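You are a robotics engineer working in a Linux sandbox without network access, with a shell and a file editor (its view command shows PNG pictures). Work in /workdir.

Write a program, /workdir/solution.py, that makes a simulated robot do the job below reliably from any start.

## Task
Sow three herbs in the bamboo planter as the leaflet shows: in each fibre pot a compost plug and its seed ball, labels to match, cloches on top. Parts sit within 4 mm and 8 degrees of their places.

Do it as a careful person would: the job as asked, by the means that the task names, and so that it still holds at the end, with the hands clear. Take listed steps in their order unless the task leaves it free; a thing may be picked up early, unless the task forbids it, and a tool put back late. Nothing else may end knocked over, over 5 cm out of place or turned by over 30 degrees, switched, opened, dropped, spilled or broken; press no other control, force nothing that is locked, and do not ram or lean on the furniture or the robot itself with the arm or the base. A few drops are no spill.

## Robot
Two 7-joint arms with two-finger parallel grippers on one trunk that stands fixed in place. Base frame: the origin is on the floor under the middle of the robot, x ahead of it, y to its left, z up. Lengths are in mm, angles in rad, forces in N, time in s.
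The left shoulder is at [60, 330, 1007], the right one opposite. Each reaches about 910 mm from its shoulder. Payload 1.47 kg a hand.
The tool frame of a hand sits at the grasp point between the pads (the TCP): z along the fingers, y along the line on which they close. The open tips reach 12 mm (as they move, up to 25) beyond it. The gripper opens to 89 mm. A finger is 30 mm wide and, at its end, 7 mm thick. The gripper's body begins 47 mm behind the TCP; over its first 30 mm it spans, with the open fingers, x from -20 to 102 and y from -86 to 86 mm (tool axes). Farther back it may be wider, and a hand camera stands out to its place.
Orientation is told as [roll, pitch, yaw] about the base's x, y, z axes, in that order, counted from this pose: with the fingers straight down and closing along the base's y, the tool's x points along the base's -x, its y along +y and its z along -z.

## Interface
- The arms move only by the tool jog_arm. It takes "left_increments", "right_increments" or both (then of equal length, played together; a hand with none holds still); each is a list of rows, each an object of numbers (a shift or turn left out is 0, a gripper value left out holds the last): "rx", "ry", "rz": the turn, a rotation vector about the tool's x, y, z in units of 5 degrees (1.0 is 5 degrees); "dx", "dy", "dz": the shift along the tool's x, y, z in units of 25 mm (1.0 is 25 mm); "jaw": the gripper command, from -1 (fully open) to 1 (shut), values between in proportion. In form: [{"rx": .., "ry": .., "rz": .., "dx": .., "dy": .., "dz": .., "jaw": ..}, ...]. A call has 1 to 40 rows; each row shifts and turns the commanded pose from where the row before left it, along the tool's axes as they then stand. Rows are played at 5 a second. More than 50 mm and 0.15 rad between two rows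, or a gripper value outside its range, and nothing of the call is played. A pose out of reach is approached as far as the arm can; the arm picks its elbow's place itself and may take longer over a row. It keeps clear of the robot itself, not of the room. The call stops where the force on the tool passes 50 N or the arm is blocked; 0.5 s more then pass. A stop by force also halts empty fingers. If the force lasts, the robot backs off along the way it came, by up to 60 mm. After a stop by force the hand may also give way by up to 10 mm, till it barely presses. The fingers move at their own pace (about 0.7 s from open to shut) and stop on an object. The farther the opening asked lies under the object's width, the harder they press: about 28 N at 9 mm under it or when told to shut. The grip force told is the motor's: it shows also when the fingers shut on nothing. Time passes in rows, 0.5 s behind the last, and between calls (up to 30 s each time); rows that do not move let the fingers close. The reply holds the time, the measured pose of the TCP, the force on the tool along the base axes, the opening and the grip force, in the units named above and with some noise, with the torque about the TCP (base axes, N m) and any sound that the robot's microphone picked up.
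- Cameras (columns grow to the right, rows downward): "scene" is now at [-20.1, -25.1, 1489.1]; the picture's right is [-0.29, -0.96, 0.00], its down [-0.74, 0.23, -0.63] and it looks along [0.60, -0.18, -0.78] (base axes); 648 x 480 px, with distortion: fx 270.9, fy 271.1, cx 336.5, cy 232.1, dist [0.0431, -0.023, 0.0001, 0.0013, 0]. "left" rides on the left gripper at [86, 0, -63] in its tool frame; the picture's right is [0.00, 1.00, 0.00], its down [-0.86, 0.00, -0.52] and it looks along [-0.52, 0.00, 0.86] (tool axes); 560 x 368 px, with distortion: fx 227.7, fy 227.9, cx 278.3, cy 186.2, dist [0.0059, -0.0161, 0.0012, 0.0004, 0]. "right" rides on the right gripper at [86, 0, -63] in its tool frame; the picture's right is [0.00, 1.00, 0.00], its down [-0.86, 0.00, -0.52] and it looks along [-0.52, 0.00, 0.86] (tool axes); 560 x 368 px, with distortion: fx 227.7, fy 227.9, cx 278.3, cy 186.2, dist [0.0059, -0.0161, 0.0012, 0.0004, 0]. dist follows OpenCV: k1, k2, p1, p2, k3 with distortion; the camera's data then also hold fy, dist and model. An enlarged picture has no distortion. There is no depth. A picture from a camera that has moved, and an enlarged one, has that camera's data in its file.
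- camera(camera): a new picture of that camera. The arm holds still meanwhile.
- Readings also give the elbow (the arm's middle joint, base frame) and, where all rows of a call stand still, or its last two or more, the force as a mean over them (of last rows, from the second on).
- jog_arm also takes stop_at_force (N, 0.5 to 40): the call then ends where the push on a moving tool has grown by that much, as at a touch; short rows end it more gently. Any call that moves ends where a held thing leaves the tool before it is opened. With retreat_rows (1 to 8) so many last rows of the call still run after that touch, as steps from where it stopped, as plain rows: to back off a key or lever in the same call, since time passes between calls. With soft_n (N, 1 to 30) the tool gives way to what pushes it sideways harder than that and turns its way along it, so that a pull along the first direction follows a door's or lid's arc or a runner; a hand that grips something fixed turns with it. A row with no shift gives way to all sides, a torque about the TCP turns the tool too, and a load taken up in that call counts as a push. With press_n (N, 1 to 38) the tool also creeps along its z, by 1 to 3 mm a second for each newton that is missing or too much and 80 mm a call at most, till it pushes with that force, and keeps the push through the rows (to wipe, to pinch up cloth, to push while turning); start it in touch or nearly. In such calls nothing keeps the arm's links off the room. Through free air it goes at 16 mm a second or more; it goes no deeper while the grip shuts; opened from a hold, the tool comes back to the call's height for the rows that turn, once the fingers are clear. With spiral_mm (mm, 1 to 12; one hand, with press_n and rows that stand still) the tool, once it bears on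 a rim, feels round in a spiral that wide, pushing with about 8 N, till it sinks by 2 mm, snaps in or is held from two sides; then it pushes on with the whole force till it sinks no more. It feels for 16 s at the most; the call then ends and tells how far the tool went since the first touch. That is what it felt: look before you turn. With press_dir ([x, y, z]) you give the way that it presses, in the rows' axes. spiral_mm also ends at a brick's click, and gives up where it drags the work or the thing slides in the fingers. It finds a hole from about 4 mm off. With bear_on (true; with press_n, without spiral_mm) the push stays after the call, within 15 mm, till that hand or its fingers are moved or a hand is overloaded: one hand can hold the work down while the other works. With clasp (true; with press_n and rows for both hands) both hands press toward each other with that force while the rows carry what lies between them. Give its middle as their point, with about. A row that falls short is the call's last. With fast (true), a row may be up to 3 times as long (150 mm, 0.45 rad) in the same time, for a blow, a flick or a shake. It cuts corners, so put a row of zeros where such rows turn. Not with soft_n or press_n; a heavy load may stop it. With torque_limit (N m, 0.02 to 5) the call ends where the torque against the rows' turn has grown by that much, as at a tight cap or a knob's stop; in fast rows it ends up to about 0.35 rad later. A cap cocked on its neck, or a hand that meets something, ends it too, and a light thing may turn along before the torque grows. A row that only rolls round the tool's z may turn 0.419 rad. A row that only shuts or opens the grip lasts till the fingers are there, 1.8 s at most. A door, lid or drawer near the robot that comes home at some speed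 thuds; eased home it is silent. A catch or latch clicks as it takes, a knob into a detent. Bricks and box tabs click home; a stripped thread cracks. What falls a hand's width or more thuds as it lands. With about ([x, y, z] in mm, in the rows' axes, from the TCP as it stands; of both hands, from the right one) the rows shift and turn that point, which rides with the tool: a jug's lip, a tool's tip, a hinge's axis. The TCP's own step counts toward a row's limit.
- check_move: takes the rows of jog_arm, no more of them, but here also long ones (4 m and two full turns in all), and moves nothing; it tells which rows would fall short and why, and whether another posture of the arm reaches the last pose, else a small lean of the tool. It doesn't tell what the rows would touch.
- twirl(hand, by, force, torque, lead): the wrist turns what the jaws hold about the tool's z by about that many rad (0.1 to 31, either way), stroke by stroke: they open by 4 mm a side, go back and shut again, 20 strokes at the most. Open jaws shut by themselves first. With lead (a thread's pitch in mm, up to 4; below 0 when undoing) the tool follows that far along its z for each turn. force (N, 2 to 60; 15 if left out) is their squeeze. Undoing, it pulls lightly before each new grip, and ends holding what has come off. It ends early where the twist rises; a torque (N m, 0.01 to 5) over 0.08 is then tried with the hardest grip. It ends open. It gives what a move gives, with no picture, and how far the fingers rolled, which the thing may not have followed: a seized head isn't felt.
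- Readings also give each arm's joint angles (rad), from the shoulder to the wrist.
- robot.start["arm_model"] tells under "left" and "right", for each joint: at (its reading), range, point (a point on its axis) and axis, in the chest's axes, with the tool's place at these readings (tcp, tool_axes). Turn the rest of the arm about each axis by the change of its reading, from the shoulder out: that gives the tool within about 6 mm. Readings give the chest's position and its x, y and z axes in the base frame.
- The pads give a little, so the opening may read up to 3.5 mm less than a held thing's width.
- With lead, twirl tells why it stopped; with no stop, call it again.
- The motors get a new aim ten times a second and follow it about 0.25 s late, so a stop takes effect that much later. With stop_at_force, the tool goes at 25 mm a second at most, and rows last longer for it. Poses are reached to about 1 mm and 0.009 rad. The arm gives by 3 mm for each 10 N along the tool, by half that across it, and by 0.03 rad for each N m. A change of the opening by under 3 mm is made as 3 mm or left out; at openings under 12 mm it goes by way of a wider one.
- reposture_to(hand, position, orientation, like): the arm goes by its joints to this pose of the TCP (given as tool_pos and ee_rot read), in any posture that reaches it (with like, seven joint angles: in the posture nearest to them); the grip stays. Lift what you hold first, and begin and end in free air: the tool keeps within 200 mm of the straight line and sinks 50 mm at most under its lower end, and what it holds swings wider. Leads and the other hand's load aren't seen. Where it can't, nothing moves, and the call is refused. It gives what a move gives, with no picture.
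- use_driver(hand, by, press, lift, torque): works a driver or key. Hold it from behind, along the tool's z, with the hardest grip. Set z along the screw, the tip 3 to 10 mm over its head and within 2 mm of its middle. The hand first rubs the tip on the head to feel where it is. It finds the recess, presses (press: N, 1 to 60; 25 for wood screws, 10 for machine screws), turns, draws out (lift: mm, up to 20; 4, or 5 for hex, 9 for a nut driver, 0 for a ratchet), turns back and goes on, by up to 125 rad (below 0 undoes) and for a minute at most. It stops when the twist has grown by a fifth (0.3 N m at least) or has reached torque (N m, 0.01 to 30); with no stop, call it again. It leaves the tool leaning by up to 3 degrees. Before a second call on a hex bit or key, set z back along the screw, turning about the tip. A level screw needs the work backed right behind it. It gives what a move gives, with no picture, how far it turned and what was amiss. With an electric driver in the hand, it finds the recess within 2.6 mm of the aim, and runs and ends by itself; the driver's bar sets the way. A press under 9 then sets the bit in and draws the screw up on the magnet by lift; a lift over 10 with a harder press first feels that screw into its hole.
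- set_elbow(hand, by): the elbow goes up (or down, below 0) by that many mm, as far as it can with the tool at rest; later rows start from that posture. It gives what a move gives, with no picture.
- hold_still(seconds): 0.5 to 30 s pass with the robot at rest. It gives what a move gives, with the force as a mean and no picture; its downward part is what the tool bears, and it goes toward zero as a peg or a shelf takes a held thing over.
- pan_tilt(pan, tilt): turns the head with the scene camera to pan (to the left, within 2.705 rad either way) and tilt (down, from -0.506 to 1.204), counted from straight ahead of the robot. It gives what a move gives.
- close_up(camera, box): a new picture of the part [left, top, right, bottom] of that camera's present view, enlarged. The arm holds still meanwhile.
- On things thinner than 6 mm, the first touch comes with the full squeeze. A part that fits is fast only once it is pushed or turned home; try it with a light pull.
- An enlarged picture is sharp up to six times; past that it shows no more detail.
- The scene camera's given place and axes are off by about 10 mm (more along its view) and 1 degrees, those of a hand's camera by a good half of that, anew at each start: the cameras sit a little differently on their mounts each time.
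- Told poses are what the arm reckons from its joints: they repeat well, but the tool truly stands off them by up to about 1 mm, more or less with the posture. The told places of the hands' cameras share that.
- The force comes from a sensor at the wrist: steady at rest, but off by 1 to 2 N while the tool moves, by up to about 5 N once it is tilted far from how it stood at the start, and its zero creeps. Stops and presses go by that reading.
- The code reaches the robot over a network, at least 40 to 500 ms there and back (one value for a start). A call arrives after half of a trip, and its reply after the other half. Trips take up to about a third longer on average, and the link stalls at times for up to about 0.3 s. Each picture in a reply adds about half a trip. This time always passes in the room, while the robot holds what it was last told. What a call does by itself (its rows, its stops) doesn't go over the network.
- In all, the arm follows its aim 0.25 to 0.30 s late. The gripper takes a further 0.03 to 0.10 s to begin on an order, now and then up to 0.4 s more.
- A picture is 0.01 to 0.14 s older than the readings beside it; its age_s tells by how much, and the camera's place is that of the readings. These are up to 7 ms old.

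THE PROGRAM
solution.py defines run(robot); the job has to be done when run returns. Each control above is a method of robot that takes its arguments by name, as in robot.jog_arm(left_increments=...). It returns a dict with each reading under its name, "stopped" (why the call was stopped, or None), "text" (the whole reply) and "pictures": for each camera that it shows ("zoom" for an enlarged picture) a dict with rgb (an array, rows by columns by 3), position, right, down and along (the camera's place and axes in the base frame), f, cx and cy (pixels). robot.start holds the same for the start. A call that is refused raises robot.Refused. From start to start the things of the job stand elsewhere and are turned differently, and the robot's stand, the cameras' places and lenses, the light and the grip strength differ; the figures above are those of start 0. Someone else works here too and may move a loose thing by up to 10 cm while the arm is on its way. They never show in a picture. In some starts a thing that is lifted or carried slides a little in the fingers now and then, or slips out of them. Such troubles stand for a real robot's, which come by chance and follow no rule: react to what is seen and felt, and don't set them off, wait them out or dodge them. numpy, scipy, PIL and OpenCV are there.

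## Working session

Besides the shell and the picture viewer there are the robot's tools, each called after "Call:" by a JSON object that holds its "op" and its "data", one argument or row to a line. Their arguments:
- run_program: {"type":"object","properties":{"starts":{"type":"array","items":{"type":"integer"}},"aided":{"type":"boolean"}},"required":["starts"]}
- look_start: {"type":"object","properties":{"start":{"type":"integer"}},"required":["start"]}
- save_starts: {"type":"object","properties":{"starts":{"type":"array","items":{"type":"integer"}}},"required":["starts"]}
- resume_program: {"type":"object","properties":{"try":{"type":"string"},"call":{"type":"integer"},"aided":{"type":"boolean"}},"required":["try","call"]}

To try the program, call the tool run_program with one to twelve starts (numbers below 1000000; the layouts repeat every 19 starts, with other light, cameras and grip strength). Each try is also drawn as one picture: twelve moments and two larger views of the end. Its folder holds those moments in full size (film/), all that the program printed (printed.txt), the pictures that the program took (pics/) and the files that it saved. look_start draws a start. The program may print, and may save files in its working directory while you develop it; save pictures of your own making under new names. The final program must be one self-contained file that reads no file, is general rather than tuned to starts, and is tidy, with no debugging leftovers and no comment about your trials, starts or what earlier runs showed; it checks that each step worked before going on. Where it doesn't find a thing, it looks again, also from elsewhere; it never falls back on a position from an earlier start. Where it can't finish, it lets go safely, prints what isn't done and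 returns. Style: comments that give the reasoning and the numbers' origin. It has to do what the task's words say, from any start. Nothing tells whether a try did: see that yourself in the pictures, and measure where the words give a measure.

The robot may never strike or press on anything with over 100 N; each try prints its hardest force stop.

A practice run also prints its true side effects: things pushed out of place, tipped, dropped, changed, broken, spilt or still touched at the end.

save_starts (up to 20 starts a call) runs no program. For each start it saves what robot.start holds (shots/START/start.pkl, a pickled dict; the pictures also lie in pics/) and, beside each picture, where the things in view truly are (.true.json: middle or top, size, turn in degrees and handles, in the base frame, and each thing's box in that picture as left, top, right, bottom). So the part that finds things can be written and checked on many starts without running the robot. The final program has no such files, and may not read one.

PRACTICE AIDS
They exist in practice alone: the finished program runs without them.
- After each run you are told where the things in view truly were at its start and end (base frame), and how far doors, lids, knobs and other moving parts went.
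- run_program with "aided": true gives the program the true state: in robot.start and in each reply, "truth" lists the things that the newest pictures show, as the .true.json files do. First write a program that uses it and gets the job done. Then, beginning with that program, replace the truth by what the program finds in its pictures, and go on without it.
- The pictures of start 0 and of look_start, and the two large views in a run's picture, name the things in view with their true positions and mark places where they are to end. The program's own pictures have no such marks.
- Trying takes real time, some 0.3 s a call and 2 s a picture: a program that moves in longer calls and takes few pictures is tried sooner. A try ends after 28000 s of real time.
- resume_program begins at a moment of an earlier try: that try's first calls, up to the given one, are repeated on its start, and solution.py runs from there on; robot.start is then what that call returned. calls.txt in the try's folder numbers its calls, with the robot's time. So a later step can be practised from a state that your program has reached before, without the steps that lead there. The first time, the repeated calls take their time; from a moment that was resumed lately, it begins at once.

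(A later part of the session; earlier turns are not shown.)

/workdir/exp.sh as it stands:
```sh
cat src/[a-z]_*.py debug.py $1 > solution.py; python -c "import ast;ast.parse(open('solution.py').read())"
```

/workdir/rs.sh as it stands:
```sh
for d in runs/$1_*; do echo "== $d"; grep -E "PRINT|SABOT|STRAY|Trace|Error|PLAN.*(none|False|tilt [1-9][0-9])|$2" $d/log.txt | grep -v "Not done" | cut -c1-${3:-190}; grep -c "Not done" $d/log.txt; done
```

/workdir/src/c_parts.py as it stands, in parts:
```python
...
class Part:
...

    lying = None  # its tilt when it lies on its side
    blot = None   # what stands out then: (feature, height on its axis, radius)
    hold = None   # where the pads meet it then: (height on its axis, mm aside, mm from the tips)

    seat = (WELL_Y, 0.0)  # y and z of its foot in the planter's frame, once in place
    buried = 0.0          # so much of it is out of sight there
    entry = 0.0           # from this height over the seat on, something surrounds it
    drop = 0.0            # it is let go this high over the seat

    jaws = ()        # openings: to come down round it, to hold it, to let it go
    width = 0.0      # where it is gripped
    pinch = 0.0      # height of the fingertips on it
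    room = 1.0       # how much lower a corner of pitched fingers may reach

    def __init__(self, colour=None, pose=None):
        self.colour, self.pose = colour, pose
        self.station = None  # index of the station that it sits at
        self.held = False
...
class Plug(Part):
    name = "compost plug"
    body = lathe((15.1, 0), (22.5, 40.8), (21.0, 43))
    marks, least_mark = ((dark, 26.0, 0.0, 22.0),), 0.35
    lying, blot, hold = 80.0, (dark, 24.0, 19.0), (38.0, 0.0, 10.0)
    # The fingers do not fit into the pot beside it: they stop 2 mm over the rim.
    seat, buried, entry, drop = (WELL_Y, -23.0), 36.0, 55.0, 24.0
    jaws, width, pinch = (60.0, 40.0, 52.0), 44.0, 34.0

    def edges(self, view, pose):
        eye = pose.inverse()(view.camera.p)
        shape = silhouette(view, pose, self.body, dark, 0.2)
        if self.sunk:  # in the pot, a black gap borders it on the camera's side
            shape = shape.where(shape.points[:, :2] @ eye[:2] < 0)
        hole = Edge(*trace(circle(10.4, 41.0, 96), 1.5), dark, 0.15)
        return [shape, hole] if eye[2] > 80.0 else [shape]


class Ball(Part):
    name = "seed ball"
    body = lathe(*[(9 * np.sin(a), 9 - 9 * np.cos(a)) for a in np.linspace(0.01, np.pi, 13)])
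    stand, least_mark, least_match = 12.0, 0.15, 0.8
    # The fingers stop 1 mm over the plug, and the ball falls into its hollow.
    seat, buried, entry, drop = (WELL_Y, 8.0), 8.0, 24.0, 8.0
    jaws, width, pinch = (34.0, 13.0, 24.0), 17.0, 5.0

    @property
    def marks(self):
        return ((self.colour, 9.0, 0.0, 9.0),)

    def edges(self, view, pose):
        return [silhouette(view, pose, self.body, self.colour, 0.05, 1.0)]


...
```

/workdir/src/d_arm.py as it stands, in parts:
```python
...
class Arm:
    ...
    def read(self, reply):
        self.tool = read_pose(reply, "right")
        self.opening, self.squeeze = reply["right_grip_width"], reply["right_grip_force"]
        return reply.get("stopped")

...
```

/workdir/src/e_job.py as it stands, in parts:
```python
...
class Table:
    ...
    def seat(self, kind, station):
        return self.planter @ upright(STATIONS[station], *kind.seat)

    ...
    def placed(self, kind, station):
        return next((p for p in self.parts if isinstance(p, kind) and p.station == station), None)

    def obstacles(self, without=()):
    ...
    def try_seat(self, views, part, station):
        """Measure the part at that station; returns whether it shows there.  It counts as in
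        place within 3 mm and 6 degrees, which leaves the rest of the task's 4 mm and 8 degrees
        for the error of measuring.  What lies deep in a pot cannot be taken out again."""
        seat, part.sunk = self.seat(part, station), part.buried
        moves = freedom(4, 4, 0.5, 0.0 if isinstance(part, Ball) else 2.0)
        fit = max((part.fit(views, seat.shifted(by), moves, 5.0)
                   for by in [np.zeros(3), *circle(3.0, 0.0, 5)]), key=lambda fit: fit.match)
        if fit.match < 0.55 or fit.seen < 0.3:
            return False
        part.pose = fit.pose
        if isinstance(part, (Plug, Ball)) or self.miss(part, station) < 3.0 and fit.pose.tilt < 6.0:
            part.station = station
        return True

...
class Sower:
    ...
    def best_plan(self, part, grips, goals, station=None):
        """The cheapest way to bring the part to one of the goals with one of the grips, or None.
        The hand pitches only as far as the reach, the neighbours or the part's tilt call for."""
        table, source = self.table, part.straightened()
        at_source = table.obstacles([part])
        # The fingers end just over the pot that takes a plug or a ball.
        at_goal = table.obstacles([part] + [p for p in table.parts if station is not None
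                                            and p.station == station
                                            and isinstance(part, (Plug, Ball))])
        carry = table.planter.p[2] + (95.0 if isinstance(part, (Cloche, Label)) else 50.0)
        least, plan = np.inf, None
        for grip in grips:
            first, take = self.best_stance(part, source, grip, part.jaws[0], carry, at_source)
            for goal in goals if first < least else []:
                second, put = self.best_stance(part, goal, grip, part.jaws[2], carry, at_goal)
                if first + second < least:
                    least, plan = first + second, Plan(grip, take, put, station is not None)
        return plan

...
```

Call:
{"op": "run_program", "data": {
  "starts": [5,7,9,2,3,6],
  "aided": true
}}

```text
start 5: the program crashed; ended at 60 s after 24 calls; force stops 0; side effects: sow pot is still touched; picture: runs/028_start5/film.png
truly, at the start (base frame, mm): bamboo planter middle [661.0, -236.0, 757.0], turned -56.0 degrees; fibre pot middle [401.0, -163.0, 769.0], turned -74.0 degrees; compost plug middle [332.0, -100.0, 761.0], turned -69.0 degrees; red seed ball middle [523.0, -323.0, 761.0], turned -45.0 degrees; red basil label middle [626.0, -393.0, 794.0], turned -48.0 degrees; clear cloche middle [746.0, -492.0, 780.0], turned -47.0 degrees; fibre pot middle [492.0, -119.0, 769.0], turned -37.0 degrees; compost plug middle [376.0, -37.0, 761.0], turned -45.0 degrees; yellow seed ball middle [452.0, -252.0, 761.0], turned -45.0 degrees; yellow dill label middle [659.0, -430.0, 794.0], turned -48.0 degrees; clear cloche middle [855.0, -355.0, 780.0], turned -39.0 degrees; fibre pot middle [604.0, 12.0, 769.0], turned -55.0 degrees; compost plug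 middle [519.0, 75.0, 761.0], turned -23.0 degrees; blue seed ball middle [487.0, -287.0, 761.0], turned -45.0 degrees; blue parsley label middle [592.0, -356.0, 794.0], turned -48.0 degrees; clear cloche middle [837.0, -564.0, 780.0], turned -51.0 degrees
truly, at the end (base frame, mm): bamboo planter middle [661.0, -236.0, 757.0], turned -56.0 degrees; fibre pot middle [401.0, -163.0, 769.0], turned -74.0 degrees; compost plug middle [332.0, -100.0, 761.0], turned -69.0 degrees; red seed ball middle [523.0, -323.0, 761.0], turned -45.0 degrees; red basil label middle [626.0, -393.0, 794.0], turned -48.0 degrees; clear cloche middle [746.0, -492.0, 780.0], turned -47.0 degrees; fibre pot middle [492.0, -119.0, 802.0], turned -38.0 degrees; compost plug middle [376.0, -37.0, 761.0], turned -45.0 degrees; yellow seed ball middle [452.0, -252.0, 761.0], turned -45.0 degrees; yellow dill label middle [659.0, -430.0, 794.0], turned -48.0 degrees; clear cloche middle [855.0, -355.0, 780.0], turned -39.0 degrees; fibre pot middle [604.0, 12.0, 769.0], turned -55.0 degrees; compost plug middle [519.0, 75.0, 761.0], turned -23.0 degrees; blue seed ball middle [487.0, -287.0, 761.0], turned -45.0 degrees; blue parsley label middle [592.0, -356.0, 794.0], turned -48.0 degrees; clear cloche middle [837.0, -564.0, 780.0], turned -51.0 degrees
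Traceback (most recent call last):
  File "solution.py", line 1720, in run
    else: _run(r)
          ~~~~^^^
  File "solution.py", line 1617, in run
    sower.sow()
    ~~~~~~~~~^^
  File "solution.py", line 1597, in sow
    self.fill(kind, station)
    ~~~~~~~~~^^^^^^^^^^^^^^^
  File "solution.py", line 1727, in _f
    _fill(s,kind,st)
    ~~~~~^^^^^^^^^^^
  File "solution.py", line 1570, in fill
    self.put(part, station, plan.put.heading)
    ~~~~~~~~^^^^^^^^^^^^^^^^^^^^^^^^^^^^^^^^^
  File "solution.py", line 1477, in put
    seated = self.line_up(part, station, heading, aside)
  File "solution.py", line 1656, in g
    try: r=f(self,*a,**k); post(self,r,*a,**k)
           ~^^^^^^^^^^^^^
  File "solution.py", line 1451, in line_up
    target = self.target(part, station).shifted(aside * table.planter.R[:, 1])
             ~~~~~~~~~~~^^^^^^^^^^^^^^^
  File "solution.py", line 1438, in target
    under = self.table.placed({Plug: Pot, Ball: Plug}.get(type(part)), station)
  File "solution.py", line 1027, in placed
    return next((p for p in self.parts if isinstance(p, kind) and p.station == station), None)
  File "solution.py", line 1027, in <genexpr>
    return next((p for p in self.parts if isinstance(p, kind) and p.station == station), None)
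                                          ~~~~~~~~~~^^^^^^^^^
TypeError: isinstance() arg 2 must be a type, a tuple of types, or a union

start 7: the program crashed; ended at 53 s after 23 calls; force stops 0; side effects: sow pot is still touched; picture: runs/028_start7/film.png
truly, at the start (base frame, mm): bamboo planter middle [644.0, -226.0, 757.0], turned -54.0 degrees; fibre pot middle [411.0, -162.0, 769.0], turned -41.0 degrees; compost plug middle [332.0, -113.0, 761.0], turned -20.0 degrees; red seed ball middle [539.0, -293.0, 761.0], turned -43.0 degrees; red basil label middle [605.0, -399.0, 794.0], turned -46.0 degrees; clear cloche middle [742.0, -472.0, 780.0], turned -35.0 degrees; fibre pot middle [481.0, -109.0, 769.0], turned -42.0 degrees; compost plug middle [381.0, -53.0, 761.0], turned -30.0 degrees; yellow seed ball middle [466.0, -225.0, 761.0], turned -43.0 degrees; yellow dill label middle [640.0, -434.0, 794.0], turned -46.0 degrees; clear cloche middle [827.0, -337.0, 780.0], turned -58.0 degrees; fibre pot middle [604.0, 24.0, 769.0], turned -69.0 degrees; compost plug middle [452.0, 44.0, 761.0], turned -31.0 degrees; blue seed ball middle [503.0, -259.0, 761.0], turned -43.0 degrees; blue parsley label middle [570.0, -363.0, 794.0], turned -46.0 degrees; clear cloche middle [863.0, -513.0, 780.0], turned -23.0 degrees
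truly, at the end (base frame, mm): bamboo planter middle [644.0, -226.0, 757.0], turned -54.0 degrees; fibre pot middle [411.0, -162.0, 769.0], turned -41.0 degrees; compost plug middle [332.0, -113.0, 761.0], turned -20.0 degrees; red seed ball middle [539.0, -293.0, 761.0], turned -43.0 degrees; red basil label middle [605.0, -399.0, 794.0], turned -46.0 degrees; clear cloche middle [742.0, -472.0, 780.0], turned -35.0 degrees; fibre pot middle [481.0, -109.0, 802.0], turned -43.0 degrees; compost plug middle [381.0, -53.0, 761.0], turned -30.0 degrees; yellow seed ball middle [466.0, -225.0, 761.0], turned -43.0 degrees; yellow dill label middle [640.0, -434.0, 794.0], turned -46.0 degrees; clear cloche middle [827.0, -337.0, 780.0], turned -58.0 degrees; fibre pot middle [604.0, 24.0, 769.0], turned -69.0 degrees; compost plug middle [452.0, 44.0, 761.0], turned -31.0 degrees; blue seed ball middle [503.0, -259.0, 761.0], turned -43.0 degrees; blue parsley label middle [570.0, -363.0, 794.0], turned -46.0 degrees; clear cloche middle [863.0, -513.0, 780.0], turned -23.0 degrees
Traceback (most recent call last):
  File "solution.py", line 1720, in run
    else: _run(r)
          ~~~~^^^
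  File "solution.py", line 1617, in run
    sower.sow()
    ~~~~~~~~~^^
  File "solution.py", line 1597, in sow
    self.fill(kind, station)
    ~~~~~~~~~^^^^^^^^^^^^^^^
  File "solution.py", line 1727, in _f
    _fill(s,kind,st)
    ~~~~~^^^^^^^^^^^
  File "solution.py", line 1570, in fill
    self.put(part, station, plan.put.heading)
    ~~~~~~~~^^^^^^^^^^^^^^^^^^^^^^^^^^^^^^^^^
  File "solution.py", line 1477, in put
    seated = self.line_up(part, station, heading, aside)
  File "solution.py", line 1656, in g
    try: r=f(self,*a,**k); post(self,r,*a,**k)
           ~^^^^^^^^^^^^^
  File "solution.py", line 1451, in line_up
    target = self.target(part, station).shifted(aside * table.planter.R[:, 1])
             ~~~~~~~~~~~^^^^^^^^^^^^^^^
  File "solution.py", line 1438, in target
    under = self.table.placed({Plug: Pot, Ball: Plug}.get(type(part)), station)
  File "solution.py", line 1027, in placed
    return next((p for p in self.parts if isinstance(p, kind) and p.station == station), None)
  File "solution.py", line 1027, in <genexpr>
    return next((p for p in self.parts if isinstance(p, kind) and p.station == station), None)
                                          ~~~~~~~~~~^^^^^^^^^
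TypeError: isinstance() arg 2 must be a type, a tuple of types, or a union

start 9: the program crashed; ended at 77 s after 33 calls; force stops 0; side effects: sow pot is still touched; picture: runs/028_start9/film.png
truly, at the start (base frame, mm): bamboo planter middle [664.0, -217.0, 757.0], turned -67.0 degrees; fibre pot middle [385.0, -145.0, 769.0], turned -38.0 degrees; compost plug middle [327.0, -76.0, 761.0], turned -36.0 degrees; red seed ball middle [525.0, -286.0, 761.0], turned -47.0 degrees; red basil label middle [604.0, -395.0, 794.0], turned -45.0 degrees; clear cloche middle [733.0, -472.0, 780.0], turned -45.0 degrees; fibre pot middle [498.0, -103.0, 769.0], turned -45.0 degrees; compost plug middle [382.0, -27.0, 761.0], turned -54.0 degrees; yellow seed ball middle [457.0, -213.0, 761.0], turned -47.0 degrees; yellow dill label middle [639.0, -430.0, 794.0], turned -45.0 degrees; clear cloche middle [829.0, -396.0, 780.0], turned -47.0 degrees; fibre pot middle [605.0, 23.0, 769.0], turned -51.0 degrees; compost plug middle [432.0, 36.0, 761.0], turned -54.0 degrees; blue seed ball middle [491.0, -249.0, 761.0], turned -47.0 degrees; blue parsley label middle [569.0, -359.0, 794.0], turned -45.0 degrees; clear cloche middle [817.0, -536.0, 780.0], turned -37.0 degrees
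truly, at the end (base frame, mm): bamboo planter middle [664.0, -217.0, 757.0], turned -67.0 degrees; fibre pot middle [385.0, -145.0, 769.0], turned -38.0 degrees; compost plug middle [327.0, -76.0, 761.0], turned -36.0 degrees; red seed ball middle [525.0, -286.0, 761.0], turned -47.0 degrees; red basil label middle [604.0, -395.0, 794.0], turned -45.0 degrees; clear cloche middle [733.0, -472.0, 780.0], turned -45.0 degrees; fibre pot middle [425.0, -82.0, 769.0], turned -39.0 degrees; compost plug middle [382.0, -27.0, 761.0], turned -54.0 degrees; yellow seed ball middle [457.0, -213.0, 761.0], turned -47.0 degrees; yellow dill label middle [639.0, -430.0, 794.0], turned -45.0 degrees; clear cloche middle [829.0, -396.0, 780.0], turned -47.0 degrees; fibre pot middle [605.0, 22.0, 802.0], turned -50.0 degrees; compost plug middle [432.0, 36.0, 761.0], turned -54.0 degrees; blue seed ball middle [491.0, -249.0, 761.0], turned -47.0 degrees; blue parsley label middle [569.0, -359.0, 794.0], turned -45.0 degrees; clear cloche middle [817.0, -536.0, 780.0], turned -37.0 degrees
Station 3: the fibre pot is not where it was.
Traceback (most recent call last):
  File "solution.py", line 1720, in run
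    else: _run(r)
          ~~~~^^^
  File "solution.py", line 1617, in run
    sower.sow()
    ~~~~~~~~~^^
  File "solution.py", line 1597, in sow
    self.fill(kind, station)
    ~~~~~~~~~^^^^^^^^^^^^^^^
  File "solution.py", line 1727, in _f
    _fill(s,kind,st)
    ~~~~~^^^^^^^^^^^
  File "solution.py", line 1570, in fill
    self.put(part, station, plan.put.heading)
    ~~~~~~~~^^^^^^^^^^^^^^^^^^^^^^^^^^^^^^^^^
  File "solution.py", line 1477, in put
    seated = self.line_up(part, station, heading, aside)
  File "solution.py", line 1656, in g
    try: r=f(self,*a,**k); post(self,r,*a,**k)
           ~^^^^^^^^^^^^^
  File "solution.py", line 1451, in line_up
    target = self.target(part, station).shifted(aside * table.planter.R[:, 1])
             ~~~~~~~~~~~^^^^^^^^^^^^^^^
  File "solution.py", line 1438, in target
    under = self.table.placed({Plug: Pot, Ball: Plug}.get(type(part)), station)
  File "solution.py", line 1027, in placed
    return next((p for p in self.parts if isinstance(p, kind) and p.station == station), None)
  File "solution.py", line 1027, in <genexpr>
    return next((p for p in self.parts if isinstance(p, kind) and p.station == station), None)
                                          ~~~~~~~~~~^^^^^^^^^
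TypeError: isinstance() arg 2 must be a type, a tuple of types, or a union

start 2: the program crashed; ended at 58 s after 23 calls; force stops 0; side effects: sow pot is still touched; picture: runs/028_start2/film.png
truly, at the start (base frame, mm): bamboo planter middle [650.0, -238.0, 757.0], turned -51.0 degrees; fibre pot middle [393.0, -155.0, 769.0], turned -65.0 degrees; compost plug middle [311.0, -63.0, 761.0], turned -13.0 degrees; red seed ball middle [531.0, -322.0, 761.0], turned -44.0 degrees; red basil label middle [626.0, -399.0, 794.0], turned -52.0 degrees; clear cloche middle [736.0, -513.0, 780.0], turned -48.0 degrees; fibre pot middle [475.0, -97.0, 769.0], turned -37.0 degrees; compost plug middle [407.0, -55.0, 761.0], turned -38.0 degrees; yellow seed ball middle [459.0, -253.0, 761.0], turned -44.0 degrees; yellow dill label middle [657.0, -438.0, 794.0], turned -52.0 degrees; clear cloche middle [848.0, -357.0, 780.0], turned -48.0 degrees; fibre pot middle [542.0, -25.0, 769.0], turned -34.0 degrees; compost plug middle [487.0, 55.0, 761.0], turned -9.0 degrees; blue seed ball middle [495.0, -288.0, 761.0], turned -44.0 degrees; blue parsley label middle [595.0, -360.0, 794.0], turned -52.0 degrees; clear cloche middle [867.0, -540.0, 780.0], turned -28.0 degrees
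truly, at the end (base frame, mm): bamboo planter middle [650.0, -238.0, 757.0], turned -51.0 degrees; fibre pot middle [393.0, -155.0, 769.0], turned -65.0 degrees; compost plug middle [311.0, -63.0, 761.0], turned -13.0 degrees; red seed ball middle [531.0, -322.0, 761.0], turned -44.0 degrees; red basil label middle [626.0, -399.0, 794.0], turned -52.0 degrees; clear cloche middle [736.0, -513.0, 780.0], turned -48.0 degrees; fibre pot middle [476.0, -98.0, 802.0], turned -37.0 degrees; compost plug middle [407.0, -55.0, 761.0], turned -38.0 degrees; yellow seed ball middle [459.0, -253.0, 761.0], turned -44.0 degrees; yellow dill label middle [657.0, -438.0, 794.0], turned -52.0 degrees; clear cloche middle [848.0, -357.0, 780.0], turned -48.0 degrees; fibre pot middle [542.0, -25.0, 769.0], turned -34.0 degrees; compost plug middle [487.0, 55.0, 761.0], turned -9.0 degrees; blue seed ball middle [495.0, -288.0, 761.0], turned -44.0 degrees; blue parsley label middle [595.0, -360.0, 794.0], turned -52.0 degrees; clear cloche middle [867.0, -540.0, 780.0], turned -28.0 degrees
Traceback (most recent call last):
  File "solution.py", line 1720, in run
    else: _run(r)
          ~~~~^^^
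  File "solution.py", line 1617, in run
    sower.sow()
    ~~~~~~~~~^^
  File "solution.py", line 1597, in sow
    self.fill(kind, station)
    ~~~~~~~~~^^^^^^^^^^^^^^^
  File "solution.py", line 1727, in _f
    _fill(s,kind,st)
    ~~~~~^^^^^^^^^^^
  File "solution.py", line 1570, in fill
    self.put(part, station, plan.put.heading)
    ~~~~~~~~^^^^^^^^^^^^^^^^^^^^^^^^^^^^^^^^^
  File "solution.py", line 1477, in put
    seated = self.line_up(part, station, heading, aside)
  File "solution.py", line 1656, in g
    try: r=f(self,*a,**k); post(self,r,*a,**k)
           ~^^^^^^^^^^^^^
  File "solution.py", line 1451, in line_up
    target = self.target(part, station).shifted(aside * table.planter.R[:, 1])
             ~~~~~~~~~~~^^^^^^^^^^^^^^^
  File "solution.py", line 1438, in target
    under = self.table.placed({Plug: Pot, Ball: Plug}.get(type(part)), station)
  File "solution.py", line 1027, in placed
    return next((p for p in self.parts if isinstance(p, kind) and p.station == station), None)
  File "solution.py", line 1027, in <genexpr>
    return next((p for p in self.parts if isinstance(p, kind) and p.station == station), None)
                                          ~~~~~~~~~~^^^^^^^^^
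TypeError: isinstance() arg 2 must be a type, a tuple of types, or a union

start 3: the program crashed; ended at 55 s after 23 calls; force stops 0; side effects: sow pot is still touched; picture: runs/028_start3/film.png
truly, at the start (base frame, mm): bamboo planter middle [659.0, -210.0, 757.0], turned -38.0 degrees; fibre pot middle [410.0, -175.0, 769.0], turned -47.0 degrees; compost plug middle [315.0, -103.0, 761.0], turned -37.0 degrees; red seed ball middle [547.0, -287.0, 761.0], turned -28.0 degrees; red basil label middle [650.0, -374.0, 794.0], turned -42.0 degrees; clear cloche middle [742.0, -470.0, 780.0], turned -43.0 degrees; fibre pot middle [481.0, -95.0, 769.0], turned -35.0 degrees; compost plug middle [379.0, -71.0, 761.0], turned -55.0 degrees; yellow seed ball middle [459.0, -239.0, 761.0], turned -28.0 degrees; yellow dill label middle [687.0, -407.0, 794.0], turned -42.0 degrees; clear cloche middle [803.0, -366.0, 780.0], turned -19.0 degrees; fibre pot middle [565.0, 23.0, 769.0], turned -71.0 degrees; compost plug middle [448.0, 67.0, 761.0], turned -58.0 degrees; blue seed ball middle [503.0, -263.0, 761.0], turned -28.0 degrees; blue parsley label middle [613.0, -340.0, 794.0], turned -42.0 degrees; clear cloche middle [895.0, -510.0, 780.0], turned -22.0 degrees
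truly, at the end (base frame, mm): bamboo planter middle [659.0, -210.0, 757.0], turned -38.0 degrees; fibre pot middle [410.0, -175.0, 769.0], turned -47.0 degrees; compost plug middle [315.0, -103.0, 761.0], turned -37.0 degrees; red seed ball middle [547.0, -287.0, 761.0], turned -28.0 degrees; red basil label middle [650.0, -374.0, 794.0], turned -42.0 degrees; clear cloche middle [742.0, -470.0, 780.0], turned -43.0 degrees; fibre pot middle [482.0, -95.0, 802.0], turned -35.0 degrees; compost plug middle [379.0, -71.0, 761.0], turned -55.0 degrees; yellow seed ball middle [459.0, -239.0, 761.0], turned -28.0 degrees; yellow dill label middle [687.0, -407.0, 794.0], turned -42.0 degrees; clear cloche middle [803.0, -366.0, 780.0], turned -19.0 degrees; fibre pot middle [565.0, 23.0, 769.0], turned -71.0 degrees; compost plug middle [448.0, 67.0, 761.0], turned -58.0 degrees; blue seed ball middle [503.0, -263.0, 761.0], turned -28.0 degrees; blue parsley label middle [613.0, -340.0, 794.0], turned -42.0 degrees; clear cloche middle [895.0, -510.0, 780.0], turned -22.0 degrees
Traceback (most recent call last):
  File "solution.py", line 1720, in run
    else: _run(r)
          ~~~~^^^
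  File "solution.py", line 1617, in run
    sower.sow()
    ~~~~~~~~~^^
  File "solution.py", line 1597, in sow
    self.fill(kind, station)
    ~~~~~~~~~^^^^^^^^^^^^^^^
  File "solution.py", line 1727, in _f
    _fill(s,kind,st)
    ~~~~~^^^^^^^^^^^
  File "solution.py", line 1570, in fill
    self.put(part, station, plan.put.heading)
    ~~~~~~~~^^^^^^^^^^^^^^^^^^^^^^^^^^^^^^^^^
  File "solution.py", line 1477, in put
    seated = self.line_up(part, station, heading, aside)
  File "solution.py", line 1656, in g
    try: r=f(self,*a,**k); post(self,r,*a,**k)
           ~^^^^^^^^^^^^^
  File "solution.py", line 1451, in line_up
    target = self.target(part, station).shifted(aside * table.planter.R[:, 1])
             ~~~~~~~~~~~^^^^^^^^^^^^^^^
  File "solution.py", line 1438, in target
    under = self.table.placed({Plug: Pot, Ball: Plug}.get(type(part)), station)
  File "solution.py", line 1027, in placed
    return next((p for p in self.parts if isinstance(p, kind) and p.station == station), None)
  File "solution.py", line 1027, in <genexpr>
    return next((p for p in self.parts if isinstance(p, kind) and p.station == station), None)
                                          ~~~~~~~~~~^^^^^^^^^
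TypeError: isinstance() arg 2 must be a type, a tuple of types, or a union

start 6: the program crashed; ended at 56 s after 23 calls; force stops 0; side effects: sow pot is still touched; picture: runs/028_start6/film.png
truly, at the start (base frame, mm): bamboo planter middle [642.0, -233.0, 757.0], turned -33.0 degrees; fibre pot middle [408.0, -159.0, 769.0], turned -52.0 degrees; compost plug middle [311.0, -74.0, 761.0], turned -54.0 degrees; red seed ball middle [523.0, -292.0, 761.0], turned -43.0 degrees; red basil label middle [611.0, -388.0, 794.0], turned -47.0 degrees; clear cloche middle [761.0, -519.0, 780.0], turned -35.0 degrees; fibre pot middle [469.0, -92.0, 769.0], turned -43.0 degrees; compost plug middle [375.0, -39.0, 761.0], turned -60.0 degrees; yellow seed ball middle [450.0, -224.0, 761.0], turned -43.0 degrees; yellow dill label middle [644.0, -425.0, 794.0], turned -47.0 degrees; clear cloche middle [900.0, -318.0, 780.0], turned -34.0 degrees; fibre pot middle [526.0, -19.0, 769.0], turned -56.0 degrees; compost plug middle [444.0, 28.0, 761.0], turned -14.0 degrees; blue seed ball middle [486.0, -258.0, 761.0], turned -43.0 degrees; blue parsley label middle [577.0, -351.0, 794.0], turned -47.0 degrees; clear cloche middle [893.0, -490.0, 780.0], turned -41.0 degrees
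truly, at the end (base frame, mm): bamboo planter middle [642.0, -233.0, 757.0], turned -33.0 degrees; fibre pot middle [408.0, -159.0, 769.0], turned -52.0 degrees; compost plug middle [311.0, -74.0, 761.0], turned -54.0 degrees; red seed ball middle [523.0, -292.0, 761.0], turned -43.0 degrees; red basil label middle [611.0, -388.0, 794.0], turned -47.0 degrees; clear cloche middle [761.0, -519.0, 780.0], turned -35.0 degrees; fibre pot middle [469.0, -92.0, 802.0], turned -44.0 degrees; compost plug middle [375.0, -39.0, 761.0], turned -60.0 degrees; yellow seed ball middle [450.0, -224.0, 761.0], turned -43.0 degrees; yellow dill label middle [644.0, -425.0, 794.0], turned -47.0 degrees; clear cloche middle [900.0, -318.0, 780.0], turned -34.0 degrees; fibre pot middle [526.0, -19.0, 769.0], turned -56.0 degrees; compost plug middle [444.0, 28.0, 761.0], turned -14.0 degrees; blue seed ball middle [486.0, -258.0, 761.0], turned -43.0 degrees; blue parsley label middle [577.0, -351.0, 794.0], turned -47.0 degrees; clear cloche middle [893.0, -490.0, 780.0], turned -41.0 degrees
Traceback (most recent call last):
  File "solution.py", line 1720, in run
    else: _run(r)
          ~~~~^^^
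  File "solution.py", line 1617, in run
    sower.sow()
    ~~~~~~~~~^^
  File "solution.py", line 1597, in sow
    self.fill(kind, station)
    ~~~~~~~~~^^^^^^^^^^^^^^^
  File "solution.py", line 1727, in _f
    _fill(s,kind,st)
    ~~~~~^^^^^^^^^^^
  File "solution.py", line 1570, in fill
    self.put(part, station, plan.put.heading)
    ~~~~~~~~^^^^^^^^^^^^^^^^^^^^^^^^^^^^^^^^^
  File "solution.py", line 1477, in put
    seated = self.line_up(part, station, heading, aside)
  File "solution.py", line 1656, in g
    try: r=f(self,*a,**k); post(self,r,*a,**k)
           ~^^^^^^^^^^^^^
  File "solution.py", line 1451, in line_up
    target = self.target(part, station).shifted(aside * table.planter.R[:, 1])
             ~~~~~~~~~~~^^^^^^^^^^^^^^^
  File "solution.py", line 1438, in target
    under = self.table.placed({Plug: Pot, Ball: Plug}.get(type(part)), station)
  File "solution.py", line 1027, in placed
    return next((p for p in self.parts if isinstance(p, kind) and p.station == station), None)
  File "solution.py", line 1027, in <genexpr>
    return next((p for p in self.parts if isinstance(p, kind) and p.station == station), None)
                                          ~~~~~~~~~~^^^^^^^^^
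TypeError: isinstance() arg 2 must be a type, a tuple of types, or a union
```

```bash
cd /workdir && sh rs.sh 028 "INSPECT comp"
```

```text
== runs/028_start2
[23 58s] Traceback (most recent call last):
TypeError: isinstance() arg 2 must be a type, a tuple of types, or a union
0
== runs/028_start3
[23 55s] Traceback (most recent call last):
TypeError: isinstance() arg 2 must be a type, a tuple of types, or a union
0
== runs/028_start5
[24 60s] Traceback (most recent call last):
TypeError: isinstance() arg 2 must be a type, a tuple of types, or a union
0
== runs/028_start6
[23 56s] Traceback (most recent call last):
TypeError: isinstance() arg 2 must be a type, a tuple of types, or a union
0
== runs/028_start7
[23 52s] Traceback (most recent call last):
TypeError: isinstance() arg 2 must be a type, a tuple of types, or a union
0
== runs/028_start9
[20 50s] PRINT Station 3: the fibre pot is not where it was.
[26 58s] STRAY True fibre pot Pot [425.07 -82.35 738.15] 0 None | est-true [ 0.07 -0.35 -1.35] tilt 0
[33 77s] Traceback (most recent call last):
TypeError: isinstance() arg 2 must be a type, a tuple of types, or a union
0
```

```bash
cd /workdir && python - <<'E'
def rep(a,b):
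    global s
    assert s.count(a)==1,(s.count(a),a)
    s=s.replace(a,b)
s=open('src/c_parts.py').read()
rep('''    drop = 0.0            # it is let go this high over the seat
''','''    drop = 0.0            # it is let go this high over the seat
    holder = None         # the kind of part that takes it, if that is not the planter
''')
rep('''36.0, 55.0, 24.0
''','''36.0, 55.0, 24.0
    holder = Pot
''')
rep('''8.0, 24.0, 8.0
''','''8.0, 24.0, 8.0
    holder = Plug
''')
open('src/c_parts.py','w').write(s)
s=open('src/e_job.py').read()
rep('''        under = self.table.placed({Plug: Pot, Ball: Plug}.get(type(part)), station)
        if under is None:
            return seat
        miss = (under.middle - seat.p) * [1.0, 1.0, 0.0]
''','''        if part.holder is None:
            return seat
        miss = (self.table.placed(part.holder, station).middle - seat.p) * [1.0, 1.0, 0.0]
''')
rep("if isinstance(part, (Plug, Ball)) or self.miss","if part.holder or self.miss")
rep('''        at_goal = table.obstacles([part] + [p for p in table.parts if station is not None
                                            and p.station == station
                                            and isinstance(part, (Plug, Ball))])
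''','''        inside = part.holder and station is not None
        at_goal = table.obstacles([part] + [p for p in table.parts
                                            if inside and p.station == station])
''')
open('src/e_job.py','w').write(s)
E
sh exp.sh x_tmp.py
```

```text
(no output)
```

Call:
{"op": "run_program", "data": {
  "starts": [5],
  "aided": true
}}

```text
start 5: the program ran to its end; ended at 1040 s after 576 calls; force stops 0; side effects: none; picture: runs/029_start5/film.png
truly, at the start (base frame, mm): bamboo planter middle [661.0, -236.0, 757.0], turned -56.0 degrees; fibre pot middle [401.0, -163.0, 769.0], turned -74.0 degrees; compost plug middle [332.0, -100.0, 761.0], turned -69.0 degrees; red seed ball middle [523.0, -323.0, 761.0], turned -45.0 degrees; red basil label middle [626.0, -393.0, 794.0], turned -48.0 degrees; clear cloche middle [746.0, -492.0, 780.0], turned -47.0 degrees; fibre pot middle [492.0, -119.0, 769.0], turned -37.0 degrees; compost plug middle [376.0, -37.0, 761.0], turned -45.0 degrees; yellow seed ball middle [452.0, -252.0, 761.0], turned -45.0 degrees; yellow dill label middle [659.0, -430.0, 794.0], turned -48.0 degrees; clear cloche middle [855.0, -355.0, 780.0], turned -39.0 degrees; fibre pot middle [604.0, 12.0, 769.0], turned -55.0 degrees; compost plug middle [519.0, 75.0, 761.0], turned -23.0 degrees; blue seed ball middle [487.0, -287.0, 761.0], turned -45.0 degrees; blue parsley label middle [592.0, -356.0, 794.0], turned -48.0 degrees; clear cloche middle [837.0, -564.0, 780.0], turned -51.0 degrees
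truly, at the end (base frame, mm): bamboo planter middle [661.0, -235.0, 757.0], turned -57.0 degrees; fibre pot middle [700.0, -316.0, 777.0], turned -75.0 degrees; compost plug middle [652.0, -242.0, 772.0], turned 15.0 degrees; red seed ball middle [523.0, -323.0, 761.0], turned -45.0 degrees; red basil label middle [626.0, -393.0, 794.0], turned -48.0 degrees; clear cloche middle [746.0, -492.0, 780.0], turned -47.0 degrees; fibre pot middle [650.0, -242.0, 777.0], turned -41.0 degrees; compost plug middle [290.0, -88.0, 761.0], turned -81.0 degrees; yellow seed ball middle [452.0, -252.0, 761.0], turned -45.0 degrees; yellow dill label middle [659.0, -430.0, 794.0], turned -48.0 degrees; clear cloche middle [855.0, -355.0, 780.0], turned -39.0 degrees; fibre pot middle [603.0, -168.0, 777.0], turned -45.0 degrees; compost plug middle [701.0, -315.0, 772.0], turned -21.0 degrees; blue seed ball middle [487.0, -287.0, 761.0], turned -45.0 degrees; blue parsley label middle [592.0, -356.0, 794.0], turned -48.0 degrees; clear cloche middle [837.0, -564.0, 780.0], turned -51.0 degrees
Station 3: the fibre pot slipped out of the fingers.
Station 3: the fibre pot slipped out of the fingers.
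Station 2: the fibre pot does not go into its place.
Station 2: the fibre pot does not go into its place.
Station 2: the fibre pot does not go into its place.
Station 2: the fibre pot does not go into its place.
Station 2: the fibre pot does not go into its place.
Station 2: the fibre pot does not go into its place.
Station 1: the fibre pot is not where it was.
Station 2: the fibre pot is not where it was.
Station 3: the compost plug slipped out of the fingers.
Station 3: the compost plug slipped out of the fingers.
Station 2: the compost plug is not where it was.
The hand finds no compost plug that it can get at.
The hand finds no compost plug that it can get at.
Not done: the compost plug at station 1.
Not done: the seed ball at station 1.
Not done: the seed ball at station 2.
Not done: the seed ball at station 3.
Not done: the label at station 1.
Not done: the label at station 2.
Not done: the label at station 3.
Not done: the cloche at station 1.
Not done: the cloche at station 2.
Not done: the cloche at station 3.
```

```bash
cd /workdir && sh rs.sh 029 "INSPECT comp"
```

```text
== runs/029_start5
[25 61s] SABOTAGE fibre pot 5
[27 63s] PRINT Station 3: the fibre pot slipped out of the fingers.
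[35 73s] STRAY True fibre pot Pot [ 559.45 -183.11  772.01] 0 None | est-true [-0.55 -0.11 -1.49] tilt 0
[43 93s] SABOTAGE fibre pot 6
[45 96s] PRINT Station 3: the fibre pot slipped out of the fingers.
[53 106s] STRAY True fibre pot Pot [ 641.45 -246.91  761.59] 37 None | est-true [ 0.56  0.37 -1.79] tilt 38
[105 186s] PRINT Station 2: the fibre pot does not go into its place.
[114 204s] STRAY True fibre pot Pot [603.    15.87 738.01] 0 None | est-true [ 1.   -1.13 -1.49] tilt 0
[150 255s] PRINT Station 2: the fibre pot does not go into its place.
[159 273s] STRAY True fibre pot Pot [603.06  16.34 738.01] 0 None | est-true [ 0.06 -0.66 -1.49] tilt 0
[195 325s] PRINT Station 2: the fibre pot does not go into its place.
[204 343s] STRAY True fibre pot Pot [603.35  15.94 738.01] 0 None | est-true [ 1.35 -1.06 -1.49] tilt 0
[243 398s] PRINT Station 2: the fibre pot does not go into its place.
[252 414s] STRAY True fibre pot Pot [603.38  16.46 738.01] 0 None | est-true [ 1.38 -0.54 -1.49] tilt 0
[289 466s] PRINT Station 2: the fibre pot does not go into its place.
[298 484s] STRAY True fibre pot Pot [603.3   15.53 738.01] 0 None | est-true [ 1.3  -0.47 -1.49] tilt 0
[333 532s] PRINT Station 2: the fibre pot does not go into its place.
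[342 550s] STRAY True fibre pot Pot [602.57  15.78 738.01] 0 None | est-true [ 0.57 -1.22 -1.49] tilt 0
[345 559s] PRINT Station 1: the fibre pot is not where it was.
[351 568s] STRAY True fibre pot Pot [553.98 -33.55 738.01] 0 None | est-true [-0.02 -0.55 -1.49] tilt 0
[364 594s] PLAN fibre pot 1 [ 641. -247.  762.] Pot tilt 37 take 204 -2 put 120 35 [ 442. -135.  797.] False
[369 603s] PRINT Station 2: the fibre pot is not where it was.
[375 612s] STRAY True fibre pot Pot [ 649.01 -241.51  746.16] 1 1 | est-true [-0.73  0.41 -1.34] tilt 0
[382 626s] SABOTAGE compost plug 9
[384 628s] PRINT Station 3: the compost plug slipped out of the fingers.
[392 638s] STRAY True compost plug Plug [ 491.1  -184.3   753.09] 80 None | est-true [-1.15  0.24 -2.18] tilt 80
[399 651s] SABOTAGE compost plug 3
[401 654s] PRINT Station 3: the compost plug slipped out of the fingers.
[409 663s] STRAY False
[413 673s] STRAY False
[417 684s] STRAY True compost plug Plug [ 617.14 -532.12  765.98] 98 None | est-true [ 121.98 -343.85    3.99] tilt 80
[432 714s] INSPECT compost plug 2 0.37 [-0.31 -0.21] 0.7
[432 714s] PLAN compost plug 1 [ 491. -184.  753.] Plug tilt 80 take 213 15 put 313 15 [367. -28. 773.] False
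[444 739s] PLAN compost plug 1 [ 617. -532.  766.] Plug tilt 98 take 46 3 put 125 -15 [498. -11. 773.] False
[450 753s] PRINT Station 2: the compost plug is not where it was.
[456 763s] STRAY False
[460 772s] STRAY False
[464 783s] STRAY False
[468 792s] STRAY False
[472 801s] STRAY False
[476 810s] STRAY False
[476 810s] PLAN compost plug 1 [390. -54. 753.] Plug tilt 80 take 133 45 put 120 -35 [357. -76. 787.] False
[493 847s] STRAY False
[497 856s] STRAY False
[501 868s] STRAY False
[505 877s] STRAY False
[509 886s] STRAY False
[513 894s] STRAY False
[526 922s] INSPECT compost plug 1 0.57 [-0.37 -0.42] 0.8
[531 928s] STRAY False
[535 937s] STRAY False
[539 949s] STRAY False
[543 957s] STRAY False
[547 966s] STRAY False
[551 974s] STRAY False
[551 974s] PRINT The hand finds no compost plug that it can get at.
[555 986s] STRAY False
[559 994s] STRAY False
[563 1006s] STRAY False
[567 1014s] STRAY False
[571 1023s] STRAY False
[575 1032s] STRAY False
[575 1032s] PRINT The hand finds no compost plug that it can get at.
10
```

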